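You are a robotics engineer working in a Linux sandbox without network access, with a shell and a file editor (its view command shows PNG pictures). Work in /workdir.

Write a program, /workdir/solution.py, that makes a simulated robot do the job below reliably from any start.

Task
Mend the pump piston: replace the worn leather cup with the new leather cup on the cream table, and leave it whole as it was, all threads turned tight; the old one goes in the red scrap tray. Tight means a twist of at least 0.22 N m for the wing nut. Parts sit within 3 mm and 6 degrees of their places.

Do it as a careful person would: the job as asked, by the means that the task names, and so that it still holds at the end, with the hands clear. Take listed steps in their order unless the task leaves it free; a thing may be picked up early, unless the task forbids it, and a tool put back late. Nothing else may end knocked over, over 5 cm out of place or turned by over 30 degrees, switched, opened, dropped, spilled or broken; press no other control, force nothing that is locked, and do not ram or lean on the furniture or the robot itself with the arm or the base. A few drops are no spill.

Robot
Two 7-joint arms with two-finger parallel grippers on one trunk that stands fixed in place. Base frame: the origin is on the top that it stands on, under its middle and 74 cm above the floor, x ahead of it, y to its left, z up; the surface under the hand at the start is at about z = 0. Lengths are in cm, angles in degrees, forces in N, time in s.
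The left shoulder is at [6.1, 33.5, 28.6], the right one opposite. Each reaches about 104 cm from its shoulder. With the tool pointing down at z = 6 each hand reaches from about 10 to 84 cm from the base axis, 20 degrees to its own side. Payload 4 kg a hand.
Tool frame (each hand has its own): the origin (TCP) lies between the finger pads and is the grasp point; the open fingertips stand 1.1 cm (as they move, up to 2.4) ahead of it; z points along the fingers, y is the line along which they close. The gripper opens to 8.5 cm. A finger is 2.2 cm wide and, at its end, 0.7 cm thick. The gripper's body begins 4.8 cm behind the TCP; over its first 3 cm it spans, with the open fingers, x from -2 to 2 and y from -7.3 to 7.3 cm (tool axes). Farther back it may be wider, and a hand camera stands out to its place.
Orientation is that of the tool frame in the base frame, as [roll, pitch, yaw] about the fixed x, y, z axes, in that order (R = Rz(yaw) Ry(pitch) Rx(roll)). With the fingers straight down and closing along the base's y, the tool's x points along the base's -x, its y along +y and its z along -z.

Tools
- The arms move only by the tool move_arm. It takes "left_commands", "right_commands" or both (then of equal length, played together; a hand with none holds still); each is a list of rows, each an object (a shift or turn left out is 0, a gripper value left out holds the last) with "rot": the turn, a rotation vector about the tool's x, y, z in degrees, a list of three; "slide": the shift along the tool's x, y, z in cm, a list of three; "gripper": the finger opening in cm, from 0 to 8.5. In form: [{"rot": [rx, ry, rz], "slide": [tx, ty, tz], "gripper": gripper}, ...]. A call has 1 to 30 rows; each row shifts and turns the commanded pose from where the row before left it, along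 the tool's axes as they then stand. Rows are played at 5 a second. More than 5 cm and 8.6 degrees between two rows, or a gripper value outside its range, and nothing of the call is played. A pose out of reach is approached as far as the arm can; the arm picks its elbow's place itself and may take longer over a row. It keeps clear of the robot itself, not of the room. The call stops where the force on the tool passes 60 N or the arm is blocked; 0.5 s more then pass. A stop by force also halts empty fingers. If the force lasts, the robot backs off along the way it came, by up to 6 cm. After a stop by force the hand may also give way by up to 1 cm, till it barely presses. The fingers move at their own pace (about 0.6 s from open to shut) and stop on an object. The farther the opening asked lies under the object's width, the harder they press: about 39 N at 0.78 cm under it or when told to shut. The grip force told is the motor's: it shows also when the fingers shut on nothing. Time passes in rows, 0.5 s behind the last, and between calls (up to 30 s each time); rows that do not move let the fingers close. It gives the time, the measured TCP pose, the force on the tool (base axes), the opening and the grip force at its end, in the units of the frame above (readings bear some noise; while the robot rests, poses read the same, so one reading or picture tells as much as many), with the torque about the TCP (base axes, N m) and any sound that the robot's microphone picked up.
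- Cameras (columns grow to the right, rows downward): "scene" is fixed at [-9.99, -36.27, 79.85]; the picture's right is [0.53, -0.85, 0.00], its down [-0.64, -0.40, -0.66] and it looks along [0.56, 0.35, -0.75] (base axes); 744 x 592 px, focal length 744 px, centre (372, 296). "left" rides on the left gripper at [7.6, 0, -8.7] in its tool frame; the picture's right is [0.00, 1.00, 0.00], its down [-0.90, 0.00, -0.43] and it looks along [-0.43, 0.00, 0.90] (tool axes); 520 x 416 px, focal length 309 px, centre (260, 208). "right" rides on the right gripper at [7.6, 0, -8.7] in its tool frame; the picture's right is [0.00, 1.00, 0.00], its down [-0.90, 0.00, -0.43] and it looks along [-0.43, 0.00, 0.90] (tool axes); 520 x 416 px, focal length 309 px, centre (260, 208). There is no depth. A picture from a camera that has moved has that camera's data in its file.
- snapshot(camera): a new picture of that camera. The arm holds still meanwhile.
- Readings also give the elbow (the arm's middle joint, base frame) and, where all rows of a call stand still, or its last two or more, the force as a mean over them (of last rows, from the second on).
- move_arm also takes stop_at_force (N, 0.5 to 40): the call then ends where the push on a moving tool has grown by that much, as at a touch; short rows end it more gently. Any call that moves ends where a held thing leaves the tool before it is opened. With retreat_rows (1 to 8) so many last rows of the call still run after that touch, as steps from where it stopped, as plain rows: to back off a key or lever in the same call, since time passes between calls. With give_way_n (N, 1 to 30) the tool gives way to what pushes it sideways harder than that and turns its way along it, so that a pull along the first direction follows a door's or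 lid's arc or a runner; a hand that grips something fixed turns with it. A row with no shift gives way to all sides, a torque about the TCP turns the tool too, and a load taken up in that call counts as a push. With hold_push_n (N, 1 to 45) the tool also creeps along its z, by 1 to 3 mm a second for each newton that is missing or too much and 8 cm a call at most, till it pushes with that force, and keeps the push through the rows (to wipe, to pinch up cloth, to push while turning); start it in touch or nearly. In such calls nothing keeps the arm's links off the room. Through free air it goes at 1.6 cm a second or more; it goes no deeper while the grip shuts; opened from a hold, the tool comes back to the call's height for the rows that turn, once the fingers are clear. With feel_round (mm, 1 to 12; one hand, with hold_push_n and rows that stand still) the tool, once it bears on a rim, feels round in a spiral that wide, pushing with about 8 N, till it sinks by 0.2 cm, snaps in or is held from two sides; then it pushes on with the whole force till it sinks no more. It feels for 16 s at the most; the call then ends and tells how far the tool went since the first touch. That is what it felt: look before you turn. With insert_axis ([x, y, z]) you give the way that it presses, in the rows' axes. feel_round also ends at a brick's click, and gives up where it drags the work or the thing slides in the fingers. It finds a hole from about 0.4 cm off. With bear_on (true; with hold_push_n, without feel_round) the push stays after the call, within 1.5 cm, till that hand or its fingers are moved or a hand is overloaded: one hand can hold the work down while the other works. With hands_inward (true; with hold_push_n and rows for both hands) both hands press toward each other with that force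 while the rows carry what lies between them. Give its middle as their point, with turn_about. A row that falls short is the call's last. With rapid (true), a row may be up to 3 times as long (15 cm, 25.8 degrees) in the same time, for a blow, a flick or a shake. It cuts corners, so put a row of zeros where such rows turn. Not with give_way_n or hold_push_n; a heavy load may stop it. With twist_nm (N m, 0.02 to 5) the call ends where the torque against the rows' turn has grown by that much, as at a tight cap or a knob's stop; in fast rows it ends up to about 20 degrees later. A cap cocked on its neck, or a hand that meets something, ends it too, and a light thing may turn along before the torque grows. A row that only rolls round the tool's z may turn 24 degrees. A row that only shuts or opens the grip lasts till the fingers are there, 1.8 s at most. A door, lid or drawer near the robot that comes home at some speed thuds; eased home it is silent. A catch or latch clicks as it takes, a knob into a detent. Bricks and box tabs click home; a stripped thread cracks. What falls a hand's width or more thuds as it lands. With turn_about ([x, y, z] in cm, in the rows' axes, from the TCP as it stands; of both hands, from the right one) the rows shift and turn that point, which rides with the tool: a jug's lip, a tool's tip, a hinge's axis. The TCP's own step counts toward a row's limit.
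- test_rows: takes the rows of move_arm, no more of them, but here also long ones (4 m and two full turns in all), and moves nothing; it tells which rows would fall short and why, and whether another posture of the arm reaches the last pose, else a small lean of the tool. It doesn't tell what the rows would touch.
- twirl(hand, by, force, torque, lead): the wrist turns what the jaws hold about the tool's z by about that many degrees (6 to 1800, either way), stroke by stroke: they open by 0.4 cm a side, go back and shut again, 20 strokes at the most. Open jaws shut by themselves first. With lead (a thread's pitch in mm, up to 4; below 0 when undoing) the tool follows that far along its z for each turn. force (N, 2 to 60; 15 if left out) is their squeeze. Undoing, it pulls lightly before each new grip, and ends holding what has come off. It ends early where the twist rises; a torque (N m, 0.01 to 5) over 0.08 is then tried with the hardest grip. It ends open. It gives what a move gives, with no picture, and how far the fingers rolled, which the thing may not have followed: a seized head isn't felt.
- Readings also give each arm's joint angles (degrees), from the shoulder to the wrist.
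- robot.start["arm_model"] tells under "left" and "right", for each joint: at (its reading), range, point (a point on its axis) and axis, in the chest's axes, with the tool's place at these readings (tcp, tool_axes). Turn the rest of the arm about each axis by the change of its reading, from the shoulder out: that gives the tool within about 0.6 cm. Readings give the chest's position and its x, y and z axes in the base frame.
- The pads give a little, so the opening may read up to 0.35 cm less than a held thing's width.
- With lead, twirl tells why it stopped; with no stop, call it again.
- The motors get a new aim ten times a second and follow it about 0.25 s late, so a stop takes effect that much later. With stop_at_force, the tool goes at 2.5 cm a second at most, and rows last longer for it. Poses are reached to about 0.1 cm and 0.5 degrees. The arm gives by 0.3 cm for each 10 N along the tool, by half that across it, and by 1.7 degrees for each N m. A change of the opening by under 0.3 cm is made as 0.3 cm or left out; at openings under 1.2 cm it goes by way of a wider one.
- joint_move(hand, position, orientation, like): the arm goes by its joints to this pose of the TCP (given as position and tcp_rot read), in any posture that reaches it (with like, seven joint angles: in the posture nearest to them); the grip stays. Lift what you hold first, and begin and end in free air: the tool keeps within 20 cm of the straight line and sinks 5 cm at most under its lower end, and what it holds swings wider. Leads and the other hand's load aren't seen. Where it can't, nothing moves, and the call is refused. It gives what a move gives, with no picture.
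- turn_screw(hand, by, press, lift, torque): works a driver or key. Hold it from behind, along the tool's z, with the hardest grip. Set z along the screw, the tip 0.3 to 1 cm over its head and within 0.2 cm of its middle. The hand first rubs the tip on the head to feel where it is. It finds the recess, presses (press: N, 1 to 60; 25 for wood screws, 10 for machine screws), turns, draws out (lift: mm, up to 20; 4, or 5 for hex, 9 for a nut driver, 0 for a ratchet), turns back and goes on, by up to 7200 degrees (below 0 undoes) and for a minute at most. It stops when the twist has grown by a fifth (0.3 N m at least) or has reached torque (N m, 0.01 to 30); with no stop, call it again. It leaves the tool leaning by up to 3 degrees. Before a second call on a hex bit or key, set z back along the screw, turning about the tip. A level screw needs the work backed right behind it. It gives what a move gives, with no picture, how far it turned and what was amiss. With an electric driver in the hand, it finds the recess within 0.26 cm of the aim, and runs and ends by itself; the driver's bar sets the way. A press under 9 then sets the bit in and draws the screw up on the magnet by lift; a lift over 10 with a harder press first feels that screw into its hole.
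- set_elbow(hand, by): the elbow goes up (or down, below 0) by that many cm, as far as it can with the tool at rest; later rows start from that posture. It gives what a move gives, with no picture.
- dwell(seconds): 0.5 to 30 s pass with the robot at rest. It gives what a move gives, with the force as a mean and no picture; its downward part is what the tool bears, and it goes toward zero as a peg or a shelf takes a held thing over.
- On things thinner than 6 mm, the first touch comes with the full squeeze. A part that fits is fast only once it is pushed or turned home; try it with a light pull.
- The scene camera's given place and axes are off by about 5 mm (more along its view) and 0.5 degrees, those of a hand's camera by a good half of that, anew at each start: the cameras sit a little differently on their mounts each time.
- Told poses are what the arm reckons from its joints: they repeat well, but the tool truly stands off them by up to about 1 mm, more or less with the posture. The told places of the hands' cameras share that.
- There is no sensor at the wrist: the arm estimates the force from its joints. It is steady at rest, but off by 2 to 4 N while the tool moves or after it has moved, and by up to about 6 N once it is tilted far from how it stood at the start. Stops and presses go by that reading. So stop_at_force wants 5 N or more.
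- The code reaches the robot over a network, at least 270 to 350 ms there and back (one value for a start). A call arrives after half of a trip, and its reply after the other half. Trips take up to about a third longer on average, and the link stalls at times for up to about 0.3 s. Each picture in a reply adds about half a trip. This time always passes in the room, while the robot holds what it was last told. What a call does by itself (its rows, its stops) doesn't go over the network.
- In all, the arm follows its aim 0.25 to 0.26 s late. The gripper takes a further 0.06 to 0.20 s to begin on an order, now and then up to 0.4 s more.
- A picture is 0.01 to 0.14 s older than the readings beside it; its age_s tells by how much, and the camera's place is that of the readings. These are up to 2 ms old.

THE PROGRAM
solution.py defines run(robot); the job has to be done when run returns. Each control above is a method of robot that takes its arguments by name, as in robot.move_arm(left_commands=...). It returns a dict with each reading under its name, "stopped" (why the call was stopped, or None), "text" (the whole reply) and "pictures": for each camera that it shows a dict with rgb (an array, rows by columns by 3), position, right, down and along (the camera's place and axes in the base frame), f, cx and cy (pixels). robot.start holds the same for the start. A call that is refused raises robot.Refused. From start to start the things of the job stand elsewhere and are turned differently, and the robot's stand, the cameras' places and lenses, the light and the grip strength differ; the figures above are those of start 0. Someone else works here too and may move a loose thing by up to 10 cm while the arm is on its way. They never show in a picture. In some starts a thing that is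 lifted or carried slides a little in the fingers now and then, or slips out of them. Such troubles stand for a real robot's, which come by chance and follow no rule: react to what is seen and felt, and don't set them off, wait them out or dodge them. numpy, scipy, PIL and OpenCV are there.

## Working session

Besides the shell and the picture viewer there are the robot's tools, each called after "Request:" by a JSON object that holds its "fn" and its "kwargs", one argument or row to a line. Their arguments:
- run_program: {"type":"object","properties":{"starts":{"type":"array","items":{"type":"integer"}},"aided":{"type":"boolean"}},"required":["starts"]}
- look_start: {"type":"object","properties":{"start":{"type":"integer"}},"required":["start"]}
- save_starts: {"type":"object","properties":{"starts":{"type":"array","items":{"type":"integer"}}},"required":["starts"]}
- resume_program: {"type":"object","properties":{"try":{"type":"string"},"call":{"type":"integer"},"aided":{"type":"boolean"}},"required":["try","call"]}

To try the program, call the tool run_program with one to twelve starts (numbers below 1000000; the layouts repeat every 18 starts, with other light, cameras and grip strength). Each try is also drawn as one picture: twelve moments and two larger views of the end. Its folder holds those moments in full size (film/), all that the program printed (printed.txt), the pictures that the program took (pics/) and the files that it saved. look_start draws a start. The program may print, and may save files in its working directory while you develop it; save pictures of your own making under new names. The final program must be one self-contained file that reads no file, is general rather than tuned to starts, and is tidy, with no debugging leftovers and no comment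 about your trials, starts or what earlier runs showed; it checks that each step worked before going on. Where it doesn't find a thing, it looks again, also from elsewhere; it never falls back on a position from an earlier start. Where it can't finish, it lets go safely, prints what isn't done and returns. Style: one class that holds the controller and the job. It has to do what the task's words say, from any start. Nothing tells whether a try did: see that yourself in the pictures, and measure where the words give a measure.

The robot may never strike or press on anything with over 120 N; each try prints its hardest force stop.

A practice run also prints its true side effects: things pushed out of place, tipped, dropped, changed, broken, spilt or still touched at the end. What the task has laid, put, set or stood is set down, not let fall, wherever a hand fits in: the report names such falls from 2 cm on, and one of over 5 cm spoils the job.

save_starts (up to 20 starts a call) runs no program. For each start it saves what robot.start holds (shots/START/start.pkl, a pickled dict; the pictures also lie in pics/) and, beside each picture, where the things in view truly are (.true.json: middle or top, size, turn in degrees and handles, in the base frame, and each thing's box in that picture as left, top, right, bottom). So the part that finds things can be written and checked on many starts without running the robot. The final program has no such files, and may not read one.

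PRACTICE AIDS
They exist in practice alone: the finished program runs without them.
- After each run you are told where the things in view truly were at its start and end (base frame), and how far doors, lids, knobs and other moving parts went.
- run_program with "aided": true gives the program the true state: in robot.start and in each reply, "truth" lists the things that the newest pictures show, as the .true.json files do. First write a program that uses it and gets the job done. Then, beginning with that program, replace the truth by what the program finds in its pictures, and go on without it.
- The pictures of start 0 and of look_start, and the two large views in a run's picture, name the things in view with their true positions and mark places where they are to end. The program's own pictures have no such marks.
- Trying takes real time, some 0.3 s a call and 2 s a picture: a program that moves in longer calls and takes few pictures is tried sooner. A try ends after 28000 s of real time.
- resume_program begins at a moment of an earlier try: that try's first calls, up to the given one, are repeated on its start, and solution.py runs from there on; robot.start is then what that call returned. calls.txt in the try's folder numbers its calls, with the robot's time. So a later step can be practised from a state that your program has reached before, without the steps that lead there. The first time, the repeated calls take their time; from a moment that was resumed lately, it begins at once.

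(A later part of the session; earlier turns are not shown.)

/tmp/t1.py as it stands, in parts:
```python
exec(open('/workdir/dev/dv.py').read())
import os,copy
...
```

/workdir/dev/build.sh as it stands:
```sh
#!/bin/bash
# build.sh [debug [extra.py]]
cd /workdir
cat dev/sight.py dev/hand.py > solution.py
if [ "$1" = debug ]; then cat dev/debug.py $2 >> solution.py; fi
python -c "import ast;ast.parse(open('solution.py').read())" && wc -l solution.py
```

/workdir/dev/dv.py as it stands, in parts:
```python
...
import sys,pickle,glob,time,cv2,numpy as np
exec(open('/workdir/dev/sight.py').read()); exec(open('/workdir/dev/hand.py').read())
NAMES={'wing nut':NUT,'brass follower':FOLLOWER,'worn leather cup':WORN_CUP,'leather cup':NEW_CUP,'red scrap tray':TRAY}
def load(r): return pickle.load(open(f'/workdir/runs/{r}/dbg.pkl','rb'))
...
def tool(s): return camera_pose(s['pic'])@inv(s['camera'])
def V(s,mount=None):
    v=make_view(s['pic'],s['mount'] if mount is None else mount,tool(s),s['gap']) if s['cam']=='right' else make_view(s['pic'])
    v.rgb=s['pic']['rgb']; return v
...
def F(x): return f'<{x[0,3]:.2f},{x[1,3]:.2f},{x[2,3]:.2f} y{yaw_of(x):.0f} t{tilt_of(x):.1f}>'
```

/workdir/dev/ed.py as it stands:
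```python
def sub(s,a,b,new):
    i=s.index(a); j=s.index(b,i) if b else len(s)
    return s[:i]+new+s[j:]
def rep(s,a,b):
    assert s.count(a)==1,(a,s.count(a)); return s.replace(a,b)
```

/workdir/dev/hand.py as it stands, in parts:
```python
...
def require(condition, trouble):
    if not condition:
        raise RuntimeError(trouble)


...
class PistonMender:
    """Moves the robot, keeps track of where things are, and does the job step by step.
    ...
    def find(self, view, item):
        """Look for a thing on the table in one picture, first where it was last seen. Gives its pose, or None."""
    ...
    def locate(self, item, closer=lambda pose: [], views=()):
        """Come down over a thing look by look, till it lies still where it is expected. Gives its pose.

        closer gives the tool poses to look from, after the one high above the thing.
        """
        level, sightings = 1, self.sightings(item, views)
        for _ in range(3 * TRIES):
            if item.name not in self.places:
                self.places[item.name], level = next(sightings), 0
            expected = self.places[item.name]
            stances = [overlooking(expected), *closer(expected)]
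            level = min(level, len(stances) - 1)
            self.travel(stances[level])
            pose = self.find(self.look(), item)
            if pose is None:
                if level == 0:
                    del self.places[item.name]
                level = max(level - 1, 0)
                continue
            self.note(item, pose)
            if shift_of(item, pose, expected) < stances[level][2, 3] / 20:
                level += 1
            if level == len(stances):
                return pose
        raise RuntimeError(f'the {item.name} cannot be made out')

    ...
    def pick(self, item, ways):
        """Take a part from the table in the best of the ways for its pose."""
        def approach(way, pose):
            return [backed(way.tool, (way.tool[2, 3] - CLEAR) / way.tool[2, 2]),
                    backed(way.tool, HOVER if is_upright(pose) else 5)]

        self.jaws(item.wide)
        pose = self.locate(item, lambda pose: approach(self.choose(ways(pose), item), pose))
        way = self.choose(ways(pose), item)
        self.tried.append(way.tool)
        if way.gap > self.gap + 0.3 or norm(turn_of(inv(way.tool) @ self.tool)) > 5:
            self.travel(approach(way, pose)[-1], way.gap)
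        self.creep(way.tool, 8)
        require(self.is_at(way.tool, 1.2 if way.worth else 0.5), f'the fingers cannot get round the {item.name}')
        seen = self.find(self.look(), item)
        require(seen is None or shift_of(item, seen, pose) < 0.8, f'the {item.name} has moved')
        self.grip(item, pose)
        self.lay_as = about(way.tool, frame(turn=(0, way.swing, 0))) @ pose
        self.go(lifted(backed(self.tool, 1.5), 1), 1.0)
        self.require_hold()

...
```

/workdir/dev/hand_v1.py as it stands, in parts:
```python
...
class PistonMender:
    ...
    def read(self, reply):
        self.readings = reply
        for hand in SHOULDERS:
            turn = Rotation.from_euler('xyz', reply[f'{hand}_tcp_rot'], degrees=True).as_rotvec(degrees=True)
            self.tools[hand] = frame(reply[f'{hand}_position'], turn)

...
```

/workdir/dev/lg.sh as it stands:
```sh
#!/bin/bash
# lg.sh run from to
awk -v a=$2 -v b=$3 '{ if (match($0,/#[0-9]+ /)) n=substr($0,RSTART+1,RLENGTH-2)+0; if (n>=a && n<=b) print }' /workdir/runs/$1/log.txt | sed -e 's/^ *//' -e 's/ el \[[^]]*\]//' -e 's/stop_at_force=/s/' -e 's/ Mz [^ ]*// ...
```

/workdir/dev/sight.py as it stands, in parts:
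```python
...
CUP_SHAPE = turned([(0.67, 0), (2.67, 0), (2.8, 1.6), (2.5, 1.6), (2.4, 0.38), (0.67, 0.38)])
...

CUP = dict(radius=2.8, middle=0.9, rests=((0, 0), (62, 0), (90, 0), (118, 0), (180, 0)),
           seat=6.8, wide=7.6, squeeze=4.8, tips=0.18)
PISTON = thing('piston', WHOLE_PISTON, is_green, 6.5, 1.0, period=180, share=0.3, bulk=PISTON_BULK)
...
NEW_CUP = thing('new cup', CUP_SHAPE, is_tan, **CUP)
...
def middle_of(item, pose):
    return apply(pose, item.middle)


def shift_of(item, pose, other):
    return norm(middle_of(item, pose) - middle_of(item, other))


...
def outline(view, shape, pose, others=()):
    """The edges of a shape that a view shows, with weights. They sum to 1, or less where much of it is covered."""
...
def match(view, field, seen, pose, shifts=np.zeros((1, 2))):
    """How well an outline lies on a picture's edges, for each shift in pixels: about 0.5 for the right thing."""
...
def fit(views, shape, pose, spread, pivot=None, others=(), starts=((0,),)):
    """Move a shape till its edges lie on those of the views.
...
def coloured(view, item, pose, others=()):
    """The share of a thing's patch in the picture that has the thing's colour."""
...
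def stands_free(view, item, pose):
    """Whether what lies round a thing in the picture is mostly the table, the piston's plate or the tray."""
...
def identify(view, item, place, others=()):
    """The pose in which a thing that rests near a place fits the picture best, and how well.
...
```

```bash
cd /workdir && dev/lg.sh 023_start2 55 100 170 | grep -v -e identify -e "test short" | head -50; echo ......; dev/lg.sh 023_start2 1232 1275 170 | grep -v -e identify -e "test short"| head -48
```

```text
#55 r1 1464.2 [39.98,-6.93,14.21] y-120 l0 F [1.5,1.4,2.3] g 8.52 0.0 j7 140.3 
#56 r2 1465.4 [39.95,-6.9,17.05] y-120 l0 F [0.9,-0.2,0.3] g 8.48 0.1 j7 141.3 
@@ tossed 56
> on_rod new cup
#57 r4 1467.1 [40.07,-6.55,17.51] y-142 l0 F [-0.5,1.0,0.9] g 7.6 0.1 j7 121.4 
= fit (<40.01,-6.48,6.07 y-0 t0.0>,0.33) in tool 
#59 r2 1468.9 [40.08,-6.55,17.5] y-142 l0 F [-0.5,1.0,0.8] g 7.6 0.0 j7 121.4 
#60 r10 1471.8 [39.87,-6.48,17.4] y-78 l0 F [0.2,1.1,1.8] g 7.6 0.0 j7 175.4 ['OOR: row 9 (row 9: joint 6,7 at its end (1 is at the sh']
= fit (<40.01,-6.48,3.89 y-0 t0.0>,0.29) in tool 
> pick new cup fn
#62 r1 1473.4 [39.88,-6.48,17.44] y-78 l0 F [0.3,1.1,1.9] g 7.6 0.0 j7 175.4 
> locate new cup fn
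= choose way<40.06,-6.98,14.31 y-120 t180.0> g7.6 w0.0 s0
#64 r7 1476.2 [40.01,-6.51,17.47] y-120 l0 F [-0.4,0.2,0.6] g 7.6 0.0 j7 141.0 
#65 r2 1477.4 [40.03,-6.99,17.42] y-120 l0 F [-1.0,0.2,-0.1] g 7.6 0.2 j7 140.7 
#66 r2 1478.6 [40.04,-6.96,16.5] y-120 l0 F [-0.8,1.1,0.7] g 7.6 0.0 j7 140.9 
= choose way<38.32,-15.78,2.27 y135 t138.0> g7.6 w3.5 s110
#69 r14 1484.5 [46.81,-23.23,16.4] y135 l0 F [0.6,0.6,0.1] g 7.6 0.1 j7 64.5 
#70 r7 1486.8 [46.73,-23.18,16.55] y135 l42 F [0.3,-1.3,-1.4] g 7.6 0.1 j7 87.0 
#71 r2 1488.0 [47.31,-24.82,16.55] y135 l42 F [-0.7,-0.1,-0.7] g 7.6 0.0 j7 89.1 
= choose way<38.36,-15.67,2.27 y135 t138.0> g7.6 w3.5 s110
#74 r16 1496.8 [40.79,-18.09,6.08] y135 l42 F [0.0,-1.7,-0.7] g 7.6 0.2 j7 80.6 s12 
= locate -> <37.96,-15.25,1.60 y-180 t180.0>
= choose way<38.37,-15.67,2.27 y135 t138.0> g7.6 w3.5 s110
#77 r12 1502.4 [38.28,-15.8,2.24] y135 l42 F [-1.4,-0.4,-0.6] g 7.6 0.0 j7 77.8 s8 
!! the new cup has moved
> let_go
#79 r1 1508.7 [38.27,-15.77,2.26] y135 l42 F [-0.4,-1.0,-1.0] g 8.48 0.1 j7 77.4 
#80 r30 1515.5 [38.27,-15.84,16.66] y135 l42 F [-0.2,-0.9,-1.4] g 8.48 0.1 j7 71.9 s15 
> pick new cup fn
#81 r1 1516.9 [38.26,-15.84,16.65] y135 l42 F [-0.1,-0.9,-1.4] g 7.6 0.1 j7 71.9 
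> locate new cup fn
= choose way<38.37,-15.67,2.27 y135 t138.0> g7.6 w3.5 s110
#83 r6 1519.5 [38.28,-15.81,16.68] y135 l0 F [-0.5,0.3,1.3] g 7.6 0.0 j7 48.0 
#84 r4 1521.1 [46.74,-23.14,16.64] y135 l0 F [-0.8,-1.2,1.3] g 7.6 0.1 j7 64.9 
#85 r7 1523.3 [46.76,-23.01,16.64] y135 l42 F [0.9,-1.3,-1.8] g 7.6 0.0 j7 87.9 
#86 r2 1524.5 [47.46,-24.79,16.51] y135 l42 F [-1.0,-0.5,-1.3] g 7.6 0.1 j7 89.8 
= choose way<38.41,-15.67,2.27 y135 t138.0> g7.6 w3.5 s110
#89 r16 1533.2 [40.7,-18.12,6.07] y135 l42 F [-1.4,-1.7,-0.6] g 7.6 0.1 j7 82.1 s12 
= locate -> <37.96,-15.26,1.60 y-180 t180.0>
= choose way<38.37,-15.68,2.27 y135 t138.0> g7.6 w3.5 s110
#92 r12 1538.9 [38.34,-15.78,2.21] y135 l42 F [0.7,-0.2,-0.2] g 7.6 0.0 j7 78.4 s8 
!! the new cup has moved
> let_go
#94 r1 1545.2 [38.36,-15.79,2.22] y135 l42 F [0.7,-0.2,-0.2] g 8.48 0.1 j7 78.4 
#95 r30 1552.0 [38.36,-15.84,16.6] y135 l42 F [-0.5,-0.6,-0.3] g 8.48 0.0 j7 73.5 s15 
> pick new cup fn
#96 r1 1553.2 [38.36,-15.86,16.57] y135 l42 F [-0.5,-0.7,-0.2] g 7.6 0.1 j7 73.5 
> locate new cup fn
= choose way<38.37,-15.68,2.27 y135 t138.0> g7.6 w3.5 s110
......
#1232 r6 3467.7 [40.0,-6.49,17.51] y-141 l0 F [0.6,0.5,-0.3] g 7.6 0.0 j7 131.2 
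T leather cup [32.5,-4.5,1.3] y 113.0 t 169
= fit (<40.01,-6.48,6.11 y-0 t0.0>,0.33) in tool 
#1234 r2 3469.5 [40.04,-6.58,17.49] y-141 l0 F [-0.2,-0.8,1.2] g 7.6 0.2 j7 131.2 
#1235 r10 3472.3 [39.97,-6.45,17.49] y-78 l0 F [-0.1,-0.6,0.7] g 7.6 0.1 j7 175.5 ['OOR: row 9 (row 9: joint 6,7 at its end (1 is at the sh']
= fit (<40.01,-6.48,3.92 y-0 t0.0>,0.45) in tool 
> pick new cup fn
#1237 r1 3474.0 [39.99,-6.45,17.53] y-78 l0 F [0.3,-1.0,0.6] g 7.6 0.1 j7 175.4 
> locate new cup fn
= choose way<39.67,-6.48,14.33 y-90 t180.0> g7.6 w0.0 s0
#1239 r3 3475.8 [39.75,-6.53,16.49] y-90 l0 F [-0.9,-0.2,0.3] g 7.6 0.3 j7 165.9 
= choose way<32.04,-4.06,2.27 y-75 t138.0> g7.6 w3.5 s110
#1247 r4 3481.7 [34.88,0.22,16.54] y-75 l0 F [-0.7,-0.6,1.0] g 7.6 0.0 j7 172.9 
#1248 r7 3483.5 [34.76,0.16,16.47] y-75 l28 F [0.0,-0.1,1.0] g 7.6 0.0 j7 175.4 ['OOR: row 5 (row 5: joint 6,7 at its end (1 is at the sh']
#1249 r4 3484.5 [33.28,1.85,16.36] y-75 l31 F [0.5,1.1,1.2] g 7.6 0.1 j7 175.4 ['OOR: row 1 (row 1: joint 6,7 at its end (1 is at the sh']
= choose way<33.00,-4.78,2.27 y-165 t138.0> g7.6 w3.5 s110
#1257 r2 3489.6 [34.38,0.25,16.44] y-76 l31 F [1.9,1.1,0.8] g 7.6 0.1 j7 176.0 
#1258 r5 3491.4 [34.56,0.39,16.52] y-75 l0 F [0.3,-0.6,-1.0] g 7.6 0.0 j7 175.0 
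#1259 r12 3494.6 [36.31,-3.92,16.48] y-165 l0 F [-0.5,0.3,0.5] g 7.6 0.1 j7 95.1 
#1260 r7 3496.8 [36.24,-3.91,16.51] y-165 l42 F [0.4,-1.3,-1.8] g 7.6 0.1 j7 115.6 
#1261 r12 3501.1 [36.19,-3.9,9.21] y-165 l42 F [-0.6,-0.2,1.6] g 7.64 0.9 j7 117.5 s12 ['stopped in row 9 touch
#1262 r3 3502.5 [36.17,-3.92,9.23] y-165 l42 F [-1.0,-1.0,-0.3] g 7.6 0.8 j7 117.9 
!! something is in the way of the hand
> let_go
#1263 r1 3503.7 [36.23,-3.89,9.2] y-165 l42 F [-0.2,-1.8,-2.5] g 8.52 0.1 j7 118.2 
#1264 r16 3507.7 [36.16,-3.95,16.54] y-165 l42 F [0.5,0.1,-2.2] g 8.52 0.0 j7 116.1 s15 
> pick new cup fn
#1265 r1 3509.1 [36.17,-3.95,16.53] y-165 l42 F [0.4,0.1,-2.2] g 7.6 0.0 j7 116.1 
> locate new cup fn
= choose way<33.00,-4.78,2.27 y-165 t138.0> g7.6 w3.5 s110
#1272 r7 3513.4 [36.16,-3.93,16.55] y-165 l0 F [-0.3,-0.3,-0.3] g 7.6 0.1 j7 96.3 
#1273 r4 3515.0 [45.38,-1.51,16.46] y-165 l0 F [0.8,0.0,-0.7] g 7.6 0.0 j7 109.9 
#1274 r6 3517.8 [45.39,-1.41,16.55] y-165 l40 F [-0.1,-0.8,-1.0] g 7.6 0.0 j7 149.7 
= choose way<35.79,-3.91,2.29 y-73 t180.0> g7.6 w-0.0 s0
```

```bash
cd /workdir && python - <<'EOF'
exec(open('/workdir/dev/ed.py').read())
s=open('/workdir/dev/sight.py').read()
s=rep(s,"rests=((0, 0), (62, 0), (90, 0), (118, 0), (180, 0)),","rests=[(tilt, 0) for tilt in range(0, 181, 30)],")
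open('/workdir/dev/sight.py','w').write(s)
EOF
python /tmp/t1.py; cat > /tmp/t3.py <<'EOF'
exec(open('/workdir/dev/dv.py').read())
d=load('023_start2')
ss=[s for s in d['shots'] if 60<s['n']<80 or 150<s['n']<200]
for s in ss:
    m=PistonMender.__new__(PistonMender); m.table_votes=d['votes']; m.places=dict(s['places']); m.held=None
    if s['held']: continue
    v=V(s); t=time.time(); p=m.find(v,NEW_CUP); T=s['truth']['leather cup']
    o=[(PISTON.bulk,m.places['piston'])]
    if p is None:
        p,sc=identify(v,NEW_CUP,(*T['centre'][:2],0),o); print('  none',round(sc,2),coloured(v,NEW_CUP,p,o),stands_free(v,NEW_CUP,p))
    q=m.places.get('new cup')
    print(s['n'],s['cam'],F(tool(s)),T['centre'],T['tilt'],F(p),middle_of(NEW_CUP,p).round(2),round(match(v,'fine',outline(v,CUP_SHAPE,p,o),p)[0],2),q is not None and round(fit([v],CUP_SHAPE,q,(.3,.3))[1],2),round(time.time()-t,1))
EOF
python /tmp/t3.py
```

```text
0 17 31 score [0.62 0.64 0.68] diff [0.24 0.26 0.32 0.38 0.49]
17 24 4 score [0.65 0.66 0.68] diff [0.26 0.27 0.29 0.31 0.39]
24 32 32 score [0.47 0.55 0.61] diff [0.03 0.06 0.1  0.15 0.32]
32 40 17 score [0.54 0.55 0.56] diff [0.05 0.06 0.07 0.1  0.13]
40 46 21 score [0.47 0.5  0.54] diff [-0.04 -0.02 -0.02  0.    0.05]
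46 70 2 score [0.54 0.54 0.55] diff [0.01 0.01 0.01 0.02 0.02]
61 right <39.78,-6.45,17.45 y-78 t179.4> [39.9, -7.0, 12.7] 0 <37.90,-15.38,1.60 y-180 t180.0> [ 37.9  -15.38   0.7 ] 0.72 0.04 2.3
67 right <39.95,-6.86,16.55 y-120 t179.2> [39.9, -7.0, 12.7] 0 <37.91,-15.36,1.60 y-180 t180.0> [ 37.91 -15.36   0.7 ] 0.74 0.02 1.7
72 right <47.36,-24.69,16.53 y135 t138.2> [39.9, -7.0, 12.7] 0 <37.95,-15.25,1.60 y-180 t180.0> [ 37.95 -15.25   0.7 ] 0.6 0.6 1.3
75 right <40.84,-17.97,6.04 y135 t137.8> [39.9, -7.0, 12.7] 0 <37.96,-15.25,1.60 y-180 t180.0> [ 37.96 -15.25   0.7 ] 0.6 0.59 1.7
78 right <38.37,-15.65,2.23 y135 t137.8> [39.9, -7.0, 12.7] 0 <4.63,49.64,1.60 y-180 t180.0> [ 4.63 49.64  0.7 ] 0.58 0.6 6.2
155 right <39.81,-7.68,16.47 y-105 t179.4> [39.9, -11.3, 1.9] 30 <39.91,-10.81,1.33 y-1 t30.0> [ 39.9  -11.26   2.11] 0.4 0.03 4.6
160 right <38.60,-21.97,16.45 y83 t140.7> [39.9, -11.3, 1.9] 30 <39.94,-11.00,1.33 y0 t30.0> [ 39.94 -11.45   2.11] 0.66 0.2 1.6
165 right <38.86,-17.40,16.49 y-99 t160.4> [39.9, -11.3, 1.9] 30 <39.88,-11.10,1.60 y-180 t180.0> [ 39.88 -11.1    0.7 ] 0.64 0.18 1.8
169 right <46.64,-22.59,16.41 y120 t138.2> [39.9, -11.3, 1.9] 30 <40.03,-10.96,1.33 y-0 t30.0> [ 40.03 -11.41   2.11] 0.62 0.36 1.4
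173 right <40.92,-12.51,16.50 y125 t179.5> [39.9, -11.3, 1.9] 30 <39.95,-10.84,1.33 y1 t30.0> [ 39.95 -11.29   2.11] 0.66 0.36 1.5
177 right <46.62,-22.64,16.54 y120 t138.3> [39.9, -11.3, 1.9] 30 <40.04,-11.01,1.33 y-0 t30.0> [ 40.04 -11.46   2.11] 0.62 0.35 1.3
181 right <40.84,-12.55,16.47 y125 t179.3> [39.9, -11.3, 1.9] 30 <39.96,-10.84,1.33 y-0 t30.0> [ 39.96 -11.29   2.11] 0.65 0.35 1.8
185 right <46.82,-22.63,16.48 y120 t138.2> [39.9, -11.3, 1.9] 30 <40.05,-11.00,1.33 y-1 t30.0> [ 40.04 -11.45   2.11] 0.63 0.35 1.4
189 right <40.89,-12.62,16.43 y128 t179.5> [39.9, -11.3, 1.9] 30 <39.97,-10.86,1.33 y-1 t30.0> [ 39.96 -11.31   2.11] 0.65 0.28 1.6
193 right <46.67,-22.49,16.49 y120 t138.1> [39.9, -11.3, 1.9] 30 <40.08,-11.08,1.33 y9 t30.0> [ 40.15 -11.52   2.11] 0.53 0.35 1.3
197 right <40.92,-12.52,16.49 y122 t179.6> [39.9, -11.3, 1.9] 30 <39.96,-10.87,1.33 y-2 t30.0> [ 39.95 -11.32   2.11] 0.64 0.26 1.7
```

```bash
cd /workdir && cat > /tmp/e.py <<'EOF'
exec(open('/workdir/dev/ed.py').read())
s=open('/workdir/dev/hand.py').read()
s=rep(s,"require(seen is None or shift_of(item, seen, pose) < 0.8, f'the {item.name} has moved')","require(seen is None or not 0.8 < shift_of(item, seen, pose) < 6, f'the {item.name} has moved')")
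s=rep(s,'''            if shift_of(item, pose, expected) < stances[level][2, 3] / 20:
                level += 1
''','''            shift = shift_of(item, pose, expected)
            if shift < stances[level][2, 3] / 20:
                level += 1
            elif shift > 3:
                level = min(level, 1 if shift < 15 else 0)
''')
open('/workdir/dev/hand.py','w').write(s)
EOF
python /tmp/e.py; sed -n '/def locate/,/cannot be made out/p' dev/hand.py; dev/build.sh debug
```

```text
    def locate(self, item, closer=lambda pose: [], views=()):
        """Come down over a thing look by look, till it lies still where it is expected. Gives its pose.

        closer gives the tool poses to look from, after the one high above the thing.
        """
        level, sightings = 1, self.sightings(item, views)
        for _ in range(3 * TRIES):
            if item.name not in self.places:
                self.places[item.name], level = next(sightings), 0
            expected = self.places[item.name]
            stances = [overlooking(expected), *closer(expected)]
            level = min(level, len(stances) - 1)
            self.travel(stances[level])
            pose = self.find(self.look(), item)
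            if pose is None:
                if level == 0:
                    del self.places[item.name]
                level = max(level - 1, 0)
                continue
            self.note(item, pose)
            shift = shift_of(item, pose, expected)
            if shift < stances[level][2, 3] / 20:
                level += 1
            elif shift > 3:
                level = min(level, 1 if shift < 15 else 0)
            if level == len(stances):
                return pose
        raise RuntimeError(f'the {item.name} cannot be made out')
1223 solution.py
```

Request:
{"fn": "run_program", "kwargs": {
  "starts": [15,16,18,19,30,35,41,47,60,64,79,99],
  "aided": true
}}

```text
start 15: the program ran to its end; ended at 783 s after 350 calls; force stops 0; side effects: none; picture: runs/024_start15/film.png
truly, at the start (base frame, cm): leather cup middle [45.0, -1.5, 5.0], turned 0.0 degrees; piston spacer middle [45.0, -1.5, 5.7], turned 0.0 degrees; leather cup middle [31.1, -5.0, 0.8], turned 59.0 degrees; brass follower middle [45.0, -1.5, 8.4], turned 0.0 degrees; wing nut middle [45.0, -1.5, 10.6], turned 0.0 degrees; worn leather cup middle [45.0, -1.5, 7.6], turned 0.0 degrees; pump scrap top [72.0, 3.5, 0.4], turned 0.0 degrees; leaflet middle [56.0, 28.8, 13.3], turned 1.0 degrees
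truly, at the end (base frame, cm): leather cup middle [45.0, -1.5, 5.0], turned 0.0 degrees; piston spacer middle [45.0, -1.5, 5.7], turned 0.0 degrees; leather cup middle [45.0, -1.4, 7.6], turned 54.0 degrees; brass follower middle [44.9, -1.5, 8.4], turned -6.0 degrees; wing nut middle [45.0, -1.5, 10.6], turned 138.0 degrees; worn leather cup middle [72.2, 3.7, 1.2], turned 15.0 degrees; pump scrap top [72.0, 3.5, 0.4], turned 0.0 degrees; red scrap tray middle [72.0, 3.5, 1.2], turned 0.0 degrees; leaflet middle [56.0, 28.8, 13.3], turned 1.0 degrees
The piston is mended and the worn cup lies in the tray.

start 16: the program ran to its end; ended at 754 s after 334 calls; force stops 0; side effects: none; picture: runs/024_start16/film.png
truly, at the start (base frame, cm): leather cup middle [40.0, -1.5, 5.0], turned 0.0 degrees; piston spacer middle [40.0, -1.5, 5.7], turned 0.0 degrees; leather cup middle [24.2, -4.5, 0.8], turned 126.0 degrees; brass follower middle [40.0, -1.5, 8.4], turned 0.0 degrees; wing nut middle [40.0, -1.5, 10.6], turned 0.0 degrees; worn leather cup middle [40.0, -1.5, 7.6], turned 0.0 degrees; pump scrap top [67.0, 3.5, 0.4], turned 0.0 degrees; leaflet middle [35.0, 32.3, 13.3], turned -9.0 degrees
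truly, at the end (base frame, cm): leather cup middle [40.0, -1.5, 5.0], turned -1.0 degrees; piston spacer middle [40.0, -1.5, 5.7], turned -1.0 degrees; leather cup middle [40.0, -1.5, 7.6], turned 111.0 degrees; brass follower middle [40.0, -1.5, 8.4], turned -2.0 degrees; wing nut middle [40.0, -1.5, 10.6], turned -11.0 degrees; worn leather cup middle [67.0, 3.3, 1.2], turned 14.0 degrees; pump scrap top [67.0, 3.5, 0.4], turned 0.0 degrees; red scrap tray middle [67.0, 3.5, 1.2], turned 0.0 degrees
Setback: the wing nut is not between the fingers.
The piston is mended and the worn cup lies in the tray.

start 18: the program ran to its end; ended at 725 s after 310 calls; force stops 0; side effects: none; picture: runs/024_start18/film.png
truly, at the start (base frame, cm): leather cup middle [35.0, -6.5, 5.0], turned 0.0 degrees; piston spacer middle [35.0, -6.5, 5.7], turned 0.0 degrees; leather cup middle [12.2, -1.9, 0.8], turned -97.0 degrees; brass follower middle [35.0, -6.5, 8.4], turned 0.0 degrees; wing nut middle [35.0, -6.5, 10.6], turned 0.0 degrees; worn leather cup middle [35.0, -6.5, 7.6], turned 0.0 degrees; pump scrap top [62.0, -1.5, 0.4], turned 0.0 degrees; leaflet middle [46.0, 28.8, 13.3], turned -10.0 degrees; red scrap tray middle [62.0, -1.5, 1.2], turned 0.0 degrees
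truly, at the end (base frame, cm): leather cup middle [35.0, -6.5, 5.0], turned 0.0 degrees; piston spacer middle [35.0, -6.5, 5.7], turned -1.0 degrees; leather cup middle [35.0, -6.5, 7.6], turned -85.0 degrees; brass follower middle [35.0, -6.5, 8.4], turned -2.0 degrees; wing nut middle [35.0, -6.5, 10.6], turned -55.0 degrees; worn leather cup middle [62.1, -1.2, 1.2], turned 14.0 degrees; pump scrap top [62.0, -1.5, 0.4], turned 0.0 degrees; red scrap tray middle [62.0, -1.5, 1.2], turned 0.0 degrees; leaflet middle [46.0, 28.8, 13.3], turned -10.0 degrees
The piston is mended and the worn cup lies in the tray.

start 19: the program ran to its end; ended at 754 s after 351 calls; force stops 0; side effects: none; picture: runs/024_start19/film.png
truly, at the start (base frame, cm): leather cup middle [45.0, -1.5, 5.0], turned 0.0 degrees; piston spacer middle [45.0, -1.5, 5.7], turned 0.0 degrees; leather cup middle [38.5, 9.1, 0.8], turned -85.0 degrees; brass follower middle [45.0, -1.5, 8.4], turned 0.0 degrees; wing nut middle [45.0, -1.5, 10.6], turned 0.0 degrees; worn leather cup middle [45.0, -1.5, 7.6], turned 0.0 degrees; pump scrap top [72.0, 3.5, 0.4], turned 0.0 degrees; leaflet middle [36.6, 32.4, 13.3], turned -12.0 degrees
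truly, at the end (base frame, cm): leather cup middle [45.0, -1.5, 5.0], turned 0.0 degrees; piston spacer middle [45.0, -1.5, 5.7], turned 0.0 degrees; leather cup middle [45.0, -1.5, 7.6], turned -125.0 degrees; brass follower middle [45.0, -1.5, 8.4], turned -7.0 degrees; wing nut middle [45.0, -1.5, 10.6], turned 138.0 degrees; worn leather cup middle [71.8, 3.5, 1.2], turned 15.0 degrees; pump scrap top [72.0, 3.5, 0.4], turned 0.0 degrees; red scrap tray middle [72.0, 3.5, 1.2], turned 0.0 degrees
The piston is mended and the worn cup lies in the tray.

start 30: the program ran to its end; ended at 789 s after 335 calls; force stops 0; side effects: none; picture: runs/024_start30/film.png
truly, at the start (base frame, cm): leather cup middle [27.2, -22.3, 5.0], turned -45.0 degrees; piston spacer middle [27.2, -22.3, 5.7], turned -45.0 degrees; leather cup middle [12.8, 4.9, 0.8], turned -99.0 degrees; brass follower middle [27.2, -22.3, 8.4], turned -45.0 degrees; wing nut middle [27.2, -22.3, 10.6], turned -45.0 degrees; worn leather cup middle [27.2, -22.3, 7.6], turned -45.0 degrees; pump scrap top [49.9, -37.8, 0.4], turned -45.0 degrees; leaflet middle [51.6, -9.5, 13.3], turned -36.0 degrees; red scrap tray middle [49.9, -37.8, 1.2], turned -45.0 degrees
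truly, at the end (base frame, cm): leather cup middle [27.2, -22.2, 5.0], turned -45.0 degrees; piston spacer middle [27.2, -22.2, 5.7], turned -45.0 degrees; leather cup middle [27.2, -22.3, 7.6], turned -133.0 degrees; brass follower middle [27.2, -22.3, 8.4], turned -48.0 degrees; wing nut middle [27.2, -22.3, 10.6], turned -59.0 degrees; worn leather cup middle [49.7, -37.6, 1.2], turned -31.0 degrees; pump scrap top [49.9, -37.8, 0.4], turned -45.0 degrees; red scrap tray middle [49.9, -37.8, 1.2], turned -45.0 degrees; leaflet middle [51.6, -9.5, 13.3], turned -36.0 degrees
Setback: the worn cup is not between the fingers.
The piston is mended and the worn cup lies in the tray.

start 35: the program ran to its end; ended at 798 s after 334 calls; force stops 0; side effects: none; picture: runs/024_start35/film.png
truly, at the start (base frame, cm): leather cup middle [30.8, -25.8, 5.0], turned -45.0 degrees; piston spacer middle [30.8, -25.8, 5.7], turned -45.0 degrees; leather cup middle [16.4, -14.8, 0.8], turned -32.0 degrees; brass follower middle [30.8, -25.8, 8.4], turned -45.0 degrees; wing nut middle [30.8, -25.8, 10.6], turned -45.0 degrees; worn leather cup middle [30.8, -25.8, 7.6], turned -45.0 degrees; pump scrap top [53.4, -41.4, 0.4], turned -45.0 degrees; leaflet middle [52.6, -0.2, 13.3], turned -57.0 degrees; red scrap tray middle [53.4, -41.4, 1.2], turned -45.0 degrees
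truly, at the end (base frame, cm): leather cup middle [30.8, -25.8, 5.0], turned -45.0 degrees; piston spacer middle [30.8, -25.8, 5.7], turned -45.0 degrees; leather cup middle [30.8, -25.8, 7.6], turned -46.0 degrees; brass follower middle [30.8, -25.8, 8.4], turned -43.0 degrees; wing nut middle [30.8, -25.8, 10.6], turned -54.0 degrees; worn leather cup middle [53.4, -41.2, 1.2], turned -45.0 degrees; pump scrap top [53.4, -41.4, 0.4], turned -45.0 degrees; red scrap tray middle [53.4, -41.4, 1.2], turned -45.0 degrees
The piston is mended and the worn cup lies in the tray.

start 41: the program ran to its end; ended at 732 s after 306 calls; force stops 0; side effects: none; picture: runs/024_start41/film.png
truly, at the start (base frame, cm): leather cup middle [28.5, 5.0, 5.0], turned -90.0 degrees; piston spacer middle [28.5, 5.0, 5.7], turned -90.0 degrees; leather cup middle [36.0, 17.5, 0.8], turned -65.0 degrees; brass follower middle [28.5, 5.0, 8.4], turned -90.0 degrees; wing nut middle [28.5, 5.0, 10.6], turned -90.0 degrees; worn leather cup middle [28.5, 5.0, 7.6], turned -90.0 degrees; pump scrap top [33.5, -22.0, 0.4], turned -90.0 degrees; red scrap tray middle [33.5, -22.0, 1.2], turned -90.0 degrees; leaflet middle [58.8, 15.1, 13.3], turned -78.0 degrees
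truly, at the end (base frame, cm): leather cup middle [28.5, 5.0, 5.0], turned -90.0 degrees; piston spacer middle [28.5, 5.0, 5.7], turned -90.0 degrees; leather cup middle [28.5, 5.0, 7.6], turned -66.0 degrees; brass follower middle [28.5, 5.0, 8.4], turned -89.0 degrees; wing nut middle [28.5, 5.0, 10.6], turned -20.0 degrees; worn leather cup middle [33.8, -22.5, 1.2], turned -119.0 degrees; pump scrap top [33.5, -22.0, 0.4], turned -90.0 degrees; red scrap tray middle [33.5, -22.0, 1.2], turned -90.0 degrees
The piston is mended and the worn cup lies in the tray.

start 47: the program ran to its end; ended at 697 s after 308 calls; force stops 0; side effects: none; picture: runs/024_start47/film.png
truly, at the start (base frame, cm): leather cup middle [30.8, -18.7, 5.0], turned -45.0 degrees; piston spacer middle [30.8, -18.7, 5.7], turned -45.0 degrees; leather cup middle [40.1, -12.5, 0.8], turned 165.0 degrees; brass follower middle [30.8, -18.7, 8.4], turned -45.0 degrees; wing nut middle [30.8, -18.7, 10.6], turned -45.0 degrees; worn leather cup middle [30.8, -18.7, 7.6], turned -45.0 degrees; pump scrap top [53.4, -34.3, 0.4], turned -45.0 degrees; leaflet middle [51.9, 10.9, 13.3], turned -55.0 degrees
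truly, at the end (base frame, cm): leather cup middle [30.8, -18.7, 5.0], turned -45.0 degrees; piston spacer middle [30.8, -18.7, 5.7], turned -45.0 degrees; leather cup middle [30.7, -18.8, 7.6], turned 166.0 degrees; brass follower middle [30.8, -18.8, 8.4], turned -44.0 degrees; wing nut middle [30.8, -18.7, 10.6], turned -35.0 degrees; worn leather cup middle [53.2, -33.9, 1.2], turned -59.0 degrees; pump scrap top [53.4, -34.3, 0.4], turned -45.0 degrees; red scrap tray middle [53.4, -34.3, 1.2], turned -45.0 degrees
The piston is mended and the worn cup lies in the tray.

start 60: the program ran to its end; ended at 763 s after 320 calls; force stops 0; side effects: none; picture: runs/024_start60/film.png
truly, at the start (base frame, cm): leather cup middle [40.0, -6.5, 5.0], turned 0.0 degrees; piston spacer middle [40.0, -6.5, 5.7], turned 0.0 degrees; leather cup middle [38.8, 4.5, 0.8], turned 57.0 degrees; brass follower middle [40.0, -6.5, 8.4], turned 0.0 degrees; wing nut middle [40.0, -6.5, 10.6], turned 0.0 degrees; worn leather cup middle [40.0, -6.5, 7.6], turned 0.0 degrees; pump scrap top [67.0, -1.5, 0.4], turned 0.0 degrees; leaflet middle [41.4, 24.7, 13.3], turned 4.0 degrees
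truly, at the end (base frame, cm): leather cup middle [40.0, -6.5, 5.0], turned -1.0 degrees; piston spacer middle [40.0, -6.5, 5.7], turned -1.0 degrees; leather cup middle [40.0, -6.5, 7.6], turned 37.0 degrees; brass follower middle [40.0, -6.5, 8.4], turned -8.0 degrees; wing nut middle [40.0, -6.5, 10.6], turned -40.0 degrees; worn leather cup middle [67.0, -1.2, 1.2], turned 29.0 degrees; pump scrap top [67.0, -1.5, 0.4], turned 0.0 degrees; red scrap tray middle [67.0, -1.5, 1.2], turned 0.0 degrees; leaflet middle [41.4, 24.7, 13.3], turned 4.0 degrees
The piston is mended and the worn cup lies in the tray.

start 64: the program ran to its end; ended at 739 s after 325 calls; force stops 0; side effects: none; picture: runs/024_start64/film.png
truly, at the start (base frame, cm): leather cup middle [28.5, 5.0, 5.0], turned -90.0 degrees; piston spacer middle [28.5, 5.0, 5.7], turned -90.0 degrees; leather cup middle [24.9, 23.0, 0.8], turned -142.0 degrees; brass follower middle [28.5, 5.0, 8.4], turned -90.0 degrees; wing nut middle [28.5, 5.0, 10.6], turned -90.0 degrees; worn leather cup middle [28.5, 5.0, 7.6], turned -90.0 degrees; pump scrap top [33.5, -22.0, 0.4], turned -90.0 degrees; leaflet middle [58.8, 12.8, 13.3], turned -99.0 degrees; red scrap tray middle [33.5, -22.0, 1.2], turned -90.0 degrees; pump barrel middle [65.8, -45.1, 10.8], turned -140.0 degrees
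truly, at the end (base frame, cm): leather cup middle [28.5, 5.0, 5.0], turned -90.0 degrees; piston spacer middle [28.5, 5.0, 5.7], turned -90.0 degrees; leather cup middle [28.5, 5.0, 7.6], turned -159.0 degrees; brass follower middle [28.5, 4.9, 8.4], turned -90.0 degrees; wing nut middle [28.5, 5.0, 10.6], turned 92.0 degrees; worn leather cup middle [33.7, -22.2, 1.2], turned -135.0 degrees; pump scrap top [33.5, -22.0, 0.4], turned -90.0 degrees; red scrap tray middle [33.5, -22.0, 1.2], turned -90.0 degrees
The piston is mended and the worn cup lies in the tray.

start 79: the program ran to its end; ended at 777 s after 340 calls; force stops 0; side effects: none; picture: runs/024_start79/film.png
truly, at the start (base frame, cm): leather cup middle [40.0, -6.5, 5.0], turned 0.0 degrees; piston spacer middle [40.0, -6.5, 5.7], turned 0.0 degrees; leather cup middle [37.7, 6.5, 0.8], turned 162.0 degrees; brass follower middle [40.0, -6.5, 8.4], turned 0.0 degrees; wing nut middle [40.0, -6.5, 10.6], turned 0.0 degrees; worn leather cup middle [40.0, -6.5, 7.6], turned 0.0 degrees; pump scrap top [67.0, -1.5, 0.4], turned 0.0 degrees; leaflet middle [40.4, 25.4, 13.3], turned -8.0 degrees; red scrap tray middle [67.0, -1.5, 1.2], turned 0.0 degrees
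truly, at the end (base frame, cm): leather cup middle [40.0, -6.5, 5.0], turned 0.0 degrees; piston spacer middle [40.0, -6.5, 5.7], turned 0.0 degrees; leather cup middle [40.0, -6.5, 7.6], turned -175.0 degrees; brass follower middle [40.0, -6.5, 8.4], turned -6.0 degrees; wing nut middle [40.0, -6.5, 10.6], turned -47.0 degrees; worn leather cup middle [67.1, -1.3, 1.2], turned 29.0 degrees; pump scrap top [67.0, -1.5, 0.4], turned 0.0 degrees; red scrap tray middle [67.0, -1.5, 1.2], turned 0.0 degrees; leaflet middle [40.4, 25.4, 13.3], turned -8.0 degrees
Setback: the follower is not between the fingers.
Setback: the follower is not between the fingers.
The piston is mended and the worn cup lies in the tray.

start 99: the program ran to its end; ended at 761 s after 320 calls; force stops 0; side effects: none; picture: runs/024_start99/film.png
truly, at the start (base frame, cm): leather cup middle [40.0, -6.5, 5.0], turned 0.0 degrees; piston spacer middle [40.0, -6.5, 5.7], turned 0.0 degrees; leather cup middle [32.7, 2.0, 0.8], turned 82.0 degrees; brass follower middle [40.0, -6.5, 8.4], turned 0.0 degrees; wing nut middle [40.0, -6.5, 10.6], turned 0.0 degrees; worn leather cup middle [40.0, -6.5, 7.6], turned 0.0 degrees; pump scrap top [67.0, -1.5, 0.4], turned 0.0 degrees; leaflet middle [46.2, 26.4, 13.3], turned 9.0 degrees
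truly, at the end (base frame, cm): leather cup middle [40.0, -6.5, 5.0], turned -2.0 degrees; piston spacer middle [40.0, -6.5, 5.7], turned -2.0 degrees; leather cup middle [40.0, -6.5, 7.6], turned 29.0 degrees; brass follower middle [40.0, -6.5, 8.4], turned 23.0 degrees; wing nut middle [40.0, -6.5, 10.6], turned -44.0 degrees; worn leather cup middle [67.0, -1.3, 1.2], turned 28.0 degrees; pump scrap top [67.0, -1.5, 0.4], turned 0.0 degrees; red scrap tray middle [67.0, -1.5, 1.2], turned 0.0 degrees; leaflet middle [46.2, 26.4, 13.3], turned 9.0 degrees
Setback: the follower is not between the fingers.
The piston is mended and the worn cup lies in the tray.
```

```bash
cd /workdir && python dev/rep.py 024 | cut -c1-230
```

```text
== 024_start15
  rod 44.85,-1.57,0.00 <-0.35,0.26,-0.11 y0 t0.3>/0.52 9.66/0.53 7.18/0.67 6.73/0.58 6.71/0.59 7.29/0.62 9.57/0.53
  grip 0.48/-0.01 0.50/-0.03 0.67/-0.01 0.64/0.00 0.54/0.01 0.57/-0.00 0.60/-0.00 0.60/0.00 0.64/-0.00 0.63/-0.01 0.52/-0.00 0.53/-0.01
  pulls 0.0 0.0 0.0 0.0 0.0 0.0 0.0 0.0 0.0 0.0 0.01 0.25 0.01  tight |idle0.03 0.09 0.22 0.26 0.35 0.3 0.27 0.42 0.57 -0.01  feel 4
    #195 ['right hand out of reach, approached as far as the arm can: row 5 (row 5: joint 4 at its end (1 is at the shoul']
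== 024_start16
  rod 40.04,-1.56,0.00 <-0.17,-0.45,0.78 y0 t0.1>/0.48 9.64/0.51 7.31/0.65 6.73/0.55 6.64/0.62 7.29/0.63 9.63/0.53
  grip 0.53/0.01 0.54/0.02 0.66/0.02 0.67/0.02 0.54/0.02 0.58/0.01 0.67/0.02 0.64/0.01 0.68/0.01 0.64/0.02 0.53/0.01 0.57/0.00 0.51/0.01
  pulls 0.0 0.0 0.0 0.0 0.0 0.0 0.0 0.0 0.0 0.0 0.11 0.0  tight |idle0.13 0.39 0.49 0.53 0.4 0.47 0.5 0.53 0.6 0.03  feel 2
    #166 ['right hand out of reach, approached as far as the arm can: row 5 (row 5: joint 4 at its end (1 is at the shoul']
    #237 ['stopped in row 4 (right hand): the held thing left the tool; the commanded pose is now the measured one']
    #238 !! the wing nut is not between the fingers
== 024_start18
  rod 35.07,-6.56,0.00 <-0.03,0.22,-0.18 y-0 t0.2>/0.52 9.60/0.50 7.20/0.68 6.70/0.62 6.70/0.65 7.12/0.60 9.60/0.50
  grip 0.51/-0.07 0.57/-0.07 0.67/-0.07 0.67/-0.08 0.53/-0.09 0.56/-0.09 0.69/-0.08 0.66/-0.08 0.61/-0.07 0.63/-0.07 0.52/-0.07 0.56/-0.07
  pulls -0.01 0.0 0.0 0.0 0.0 0.01 0.0 0.0 0.0 0.0 0.11 0.0  tight |idle0.05 0.3 0.2 0.31 0.3 0.29 0.23 0.16 |idle0.05 0.36 0.48 0.52 0.04  feel 3
== 024_start19
  rod 45.01,-1.43,0.00 <0.20,0.20,-0.47 y-0 t0.2>/0.50 9.66/0.48 7.29/0.65 6.70/0.59 6.71/0.68 7.16/0.60 9.68/0.50
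  grip 0.43/0.06 0.49/0.09 0.68/0.10 0.68/0.10 0.48/0.09 0.53/0.10 0.61/0.07 0.59/0.07 0.66/0.08 0.65/0.08 0.49/0.08 0.60/0.07
  pulls 0.0 0.0 0.0 0.0 0.0 0.0 0.0 0.0 0.0 0.0 0.0 0.15 0.0  tight |idle0.02 0.24 0.19 0.26 0.18 0.26 0.21 0.26 0.22 0.23 0.19 |idle0.02 0.27 0.31 0.63 -0.07  feel 3
    #196 ['right hand out of reach, approached as far as the arm can: row 5 (row 5: joint 4 at its end (1 is at the shoul']
== 024_start30
  rod 27.10,-22.29,0.00 <0.20,0.15,-0.15 y0 t0.4>/0.51 9.57/0.52 7.26/0.68 6.73/0.62 6.83/0.66 7.36/0.68 9.64/0.54
  grip 0.51/-0.01 0.57/-0.01 0.68/0.00 0.66/0.01 0.59/0.02 0.54/0.06 0.58/0.01 0.57/0.00 0.67/0.00 0.65/0.01 0.66/0.01 0.62/-0.00 0.58/0.01 0.51/0.00
  pulls 0.0 0.0 0.0 0.0 0.01 0.0 0.0 0.01 0.0 0.0 0.21 0.0  tight |idle0.07 0.46 0.31 0.71 0.0  feel 1
    #163 !! the worn cup is not between the fingers
== 024_start35
  rod 30.75,-25.89,0.00 <0.37,-0.14,-0.01 y-0 t0.2>/0.52 9.57/0.53 7.22/0.67 6.66/0.63 6.62/0.61 7.24/0.56 9.56/0.52
  grip 0.51/-0.08 0.49/-0.07 0.63/-0.07 0.65/-0.07 0.56/-0.10 0.64/-0.10 0.59/-0.08 0.71/-0.08 0.63/-0.08 0.65/-0.07 0.62/-0.08 0.50/-0.08 0.53/-0.08
  pulls 0.0 0.0 0.0 0.01 0.01 0.0 0.0 0.0 0.0 0.0 0.21 0.03  tight |idle-0.06 0.27 0.2 0.34 0.68 0.01  feel 2
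== 024_start41
  rod 28.39,4.94,0.00 <-0.01,-0.20,-0.24 y0 t0.4>/0.50 9.64/0.48 7.31/0.66 6.72/0.56 6.74/0.63 7.37/0.65 9.63/0.42
  grip 0.51/-0.03 0.46/-0.02 0.66/-0.01 0.66/-0.02 0.59/-0.00 0.62/0.00 0.66/-0.01 0.64/-0.02 0.66/-0.02 0.66/-0.02 0.50/-0.02 0.53/-0.02
  pulls 0.0 0.0 0.0 0.0 0.01 0.01 0.0 0.01 0.0 0.0 0.34 0.0  tight |idle0.19 0.52 0.83 0.16  feel 2
== 024_start47
  rod 30.80,-18.66,0.00 <0.16,0.28,0.51 y-0 t0.1>/0.51 9.55/0.51 7.21/0.65 6.66/0.60 6.83/0.61 7.25/0.59 9.61/0.48
  grip 0.48/0.09 0.47/0.07 0.60/0.11 0.66/0.12 0.48/0.10 0.52/0.10 0.57/0.10 0.55/0.10 0.66/0.12 0.55/0.11 0.47/0.11 0.54/0.10
  pulls 0.0 0.0 0.01 0.0 0.0 0.0 0.0 0.0 0.0 0.0 0.2 0.0  tight |idle0.08 0.15 0.22 0.31 0.25 0.28 0.39 0.41 0.43 0.59 0.07  feel 3
== 024_start60
  rod 39.89,-6.41,0.00 <0.09,-0.19,0.31 y-0 t0.2>/0.51 9.59/0.51 7.18/0.69 6.70/0.52 6.83/0.68 7.09/0.58 9.60/0.54
  grip 0.54/0.05 0.56/0.05 0.66/0.06 0.65/0.07 0.55/0.07 0.52/0.08 0.63/0.05 0.64/0.05 0.63/0.05 0.61/0.06 0.56/0.04 0.52/0.04
  pulls 0.0 0.0 0.0 0.0 0.0 0.0 0.0 0.0 0.0 0.0 0.18 0.0  tight |idle-0.07 0.24 0.19 0.29 0.16 0.27 0.11 0.07 |idle-0.07 0.27 0.21 0.49 0.03  feel 2
    #165 ['right hand out of reach, approached as far as the arm can: row 5 (row 5: joint 4 at its end (1 is at the shoul']
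== 024_start64
  rod 28.56,5.06,0.00 <-0.33,-0.20,-0.06 y0 t0.1>/0.49 9.59/0.50 7.30/0.67 6.69/0.57 6.69/0.64 7.32/0.66 9.60/0.52
  grip 0.52/0.04 0.49/0.06 0.63/0.06 0.62/0.06 0.61/0.05 0.60/0.06 0.69/0.05 0.65/0.05 0.64/0.04 0.63/0.04 0.51/0.07 0.53/0.06
  pulls 0.0 0.0 0.01 0.0 0.0 0.0 0.0 0.0 0.0 0.0 0.05 0.12 0.0  tight |idle-0.10 0.0 0.06 0.3 0.31 0.34 0.26 0.01 |idle-0.10 0.24 0.28 0.21 0.38 -0.12  feel 4
== 024_start79
  rod 40.02,-6.59,0.00 <0.03,-0.05,-0.32 y0 t0.3>/0.50 9.62/0.50 7.18/0.69 6.70/0.51 6.84/0.61 7.21/0.62 9.59/0.55
  grip 0.56/-0.04 0.51/-0.03 0.62/-0.04 0.57/-0.03 0.58/-0.04 0.63/-0.03 0.64/-0.03 0.64/-0.03 0.64/-0.03 0.59/-0.03 0.42/-0.02 0.50/-0.03
  pulls 0.0 0.0 0.0 0.0 0.0 0.0 0.0 0.0 0.0 0.01 0.19 0.0  tight |idle0.08 0.35 0.44 0.4 0.48 0.51 0.53 0.85 0.01  feel 3
    #134 ['heard: thud', 'stopped in row 6 (right hand): the held thing left the tool; the commanded pose is now the measured one']
    #135 !! the follower is not between the fingers
    #163 ['right hand out of reach, approached as far as the arm can: row 5 (row 5: joint 4 at its end (1 is at the shoul']
    #210 ['stopped in row 4 (right hand): the held thing left the tool; the commanded pose is now the measured one']
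    #211 !! the follower is not between the fingers
== 024_start99
  rod 40.01,-6.58,0.00 <-0.06,-0.12,-0.28 y-0 t0.1>/0.51 9.65/0.50 7.21/0.66 6.66/0.58 6.79/0.65 7.21/0.58 9.59/0.54
  grip 0.42/-0.08 0.47/-0.08 0.68/-0.06 0.64/-0.06 0.55/-0.07 0.55/-0.08 0.63/-0.07 0.66/-0.07 0.68/-0.06 0.64/-0.07 0.47/-0.06 0.55/-0.06
  pulls 0.0 0.0 0.01 0.0 0.0 0.0 0.0 0.01 0.0 0.0 0.27 0.0  tight |idle0.13 0.62 0.14  feel 3
    #204 ['stopped in row 4 (right hand): the held thing left the tool; the commanded pose is now the measured one']
    #204 !! the follower is not between the fingers
```

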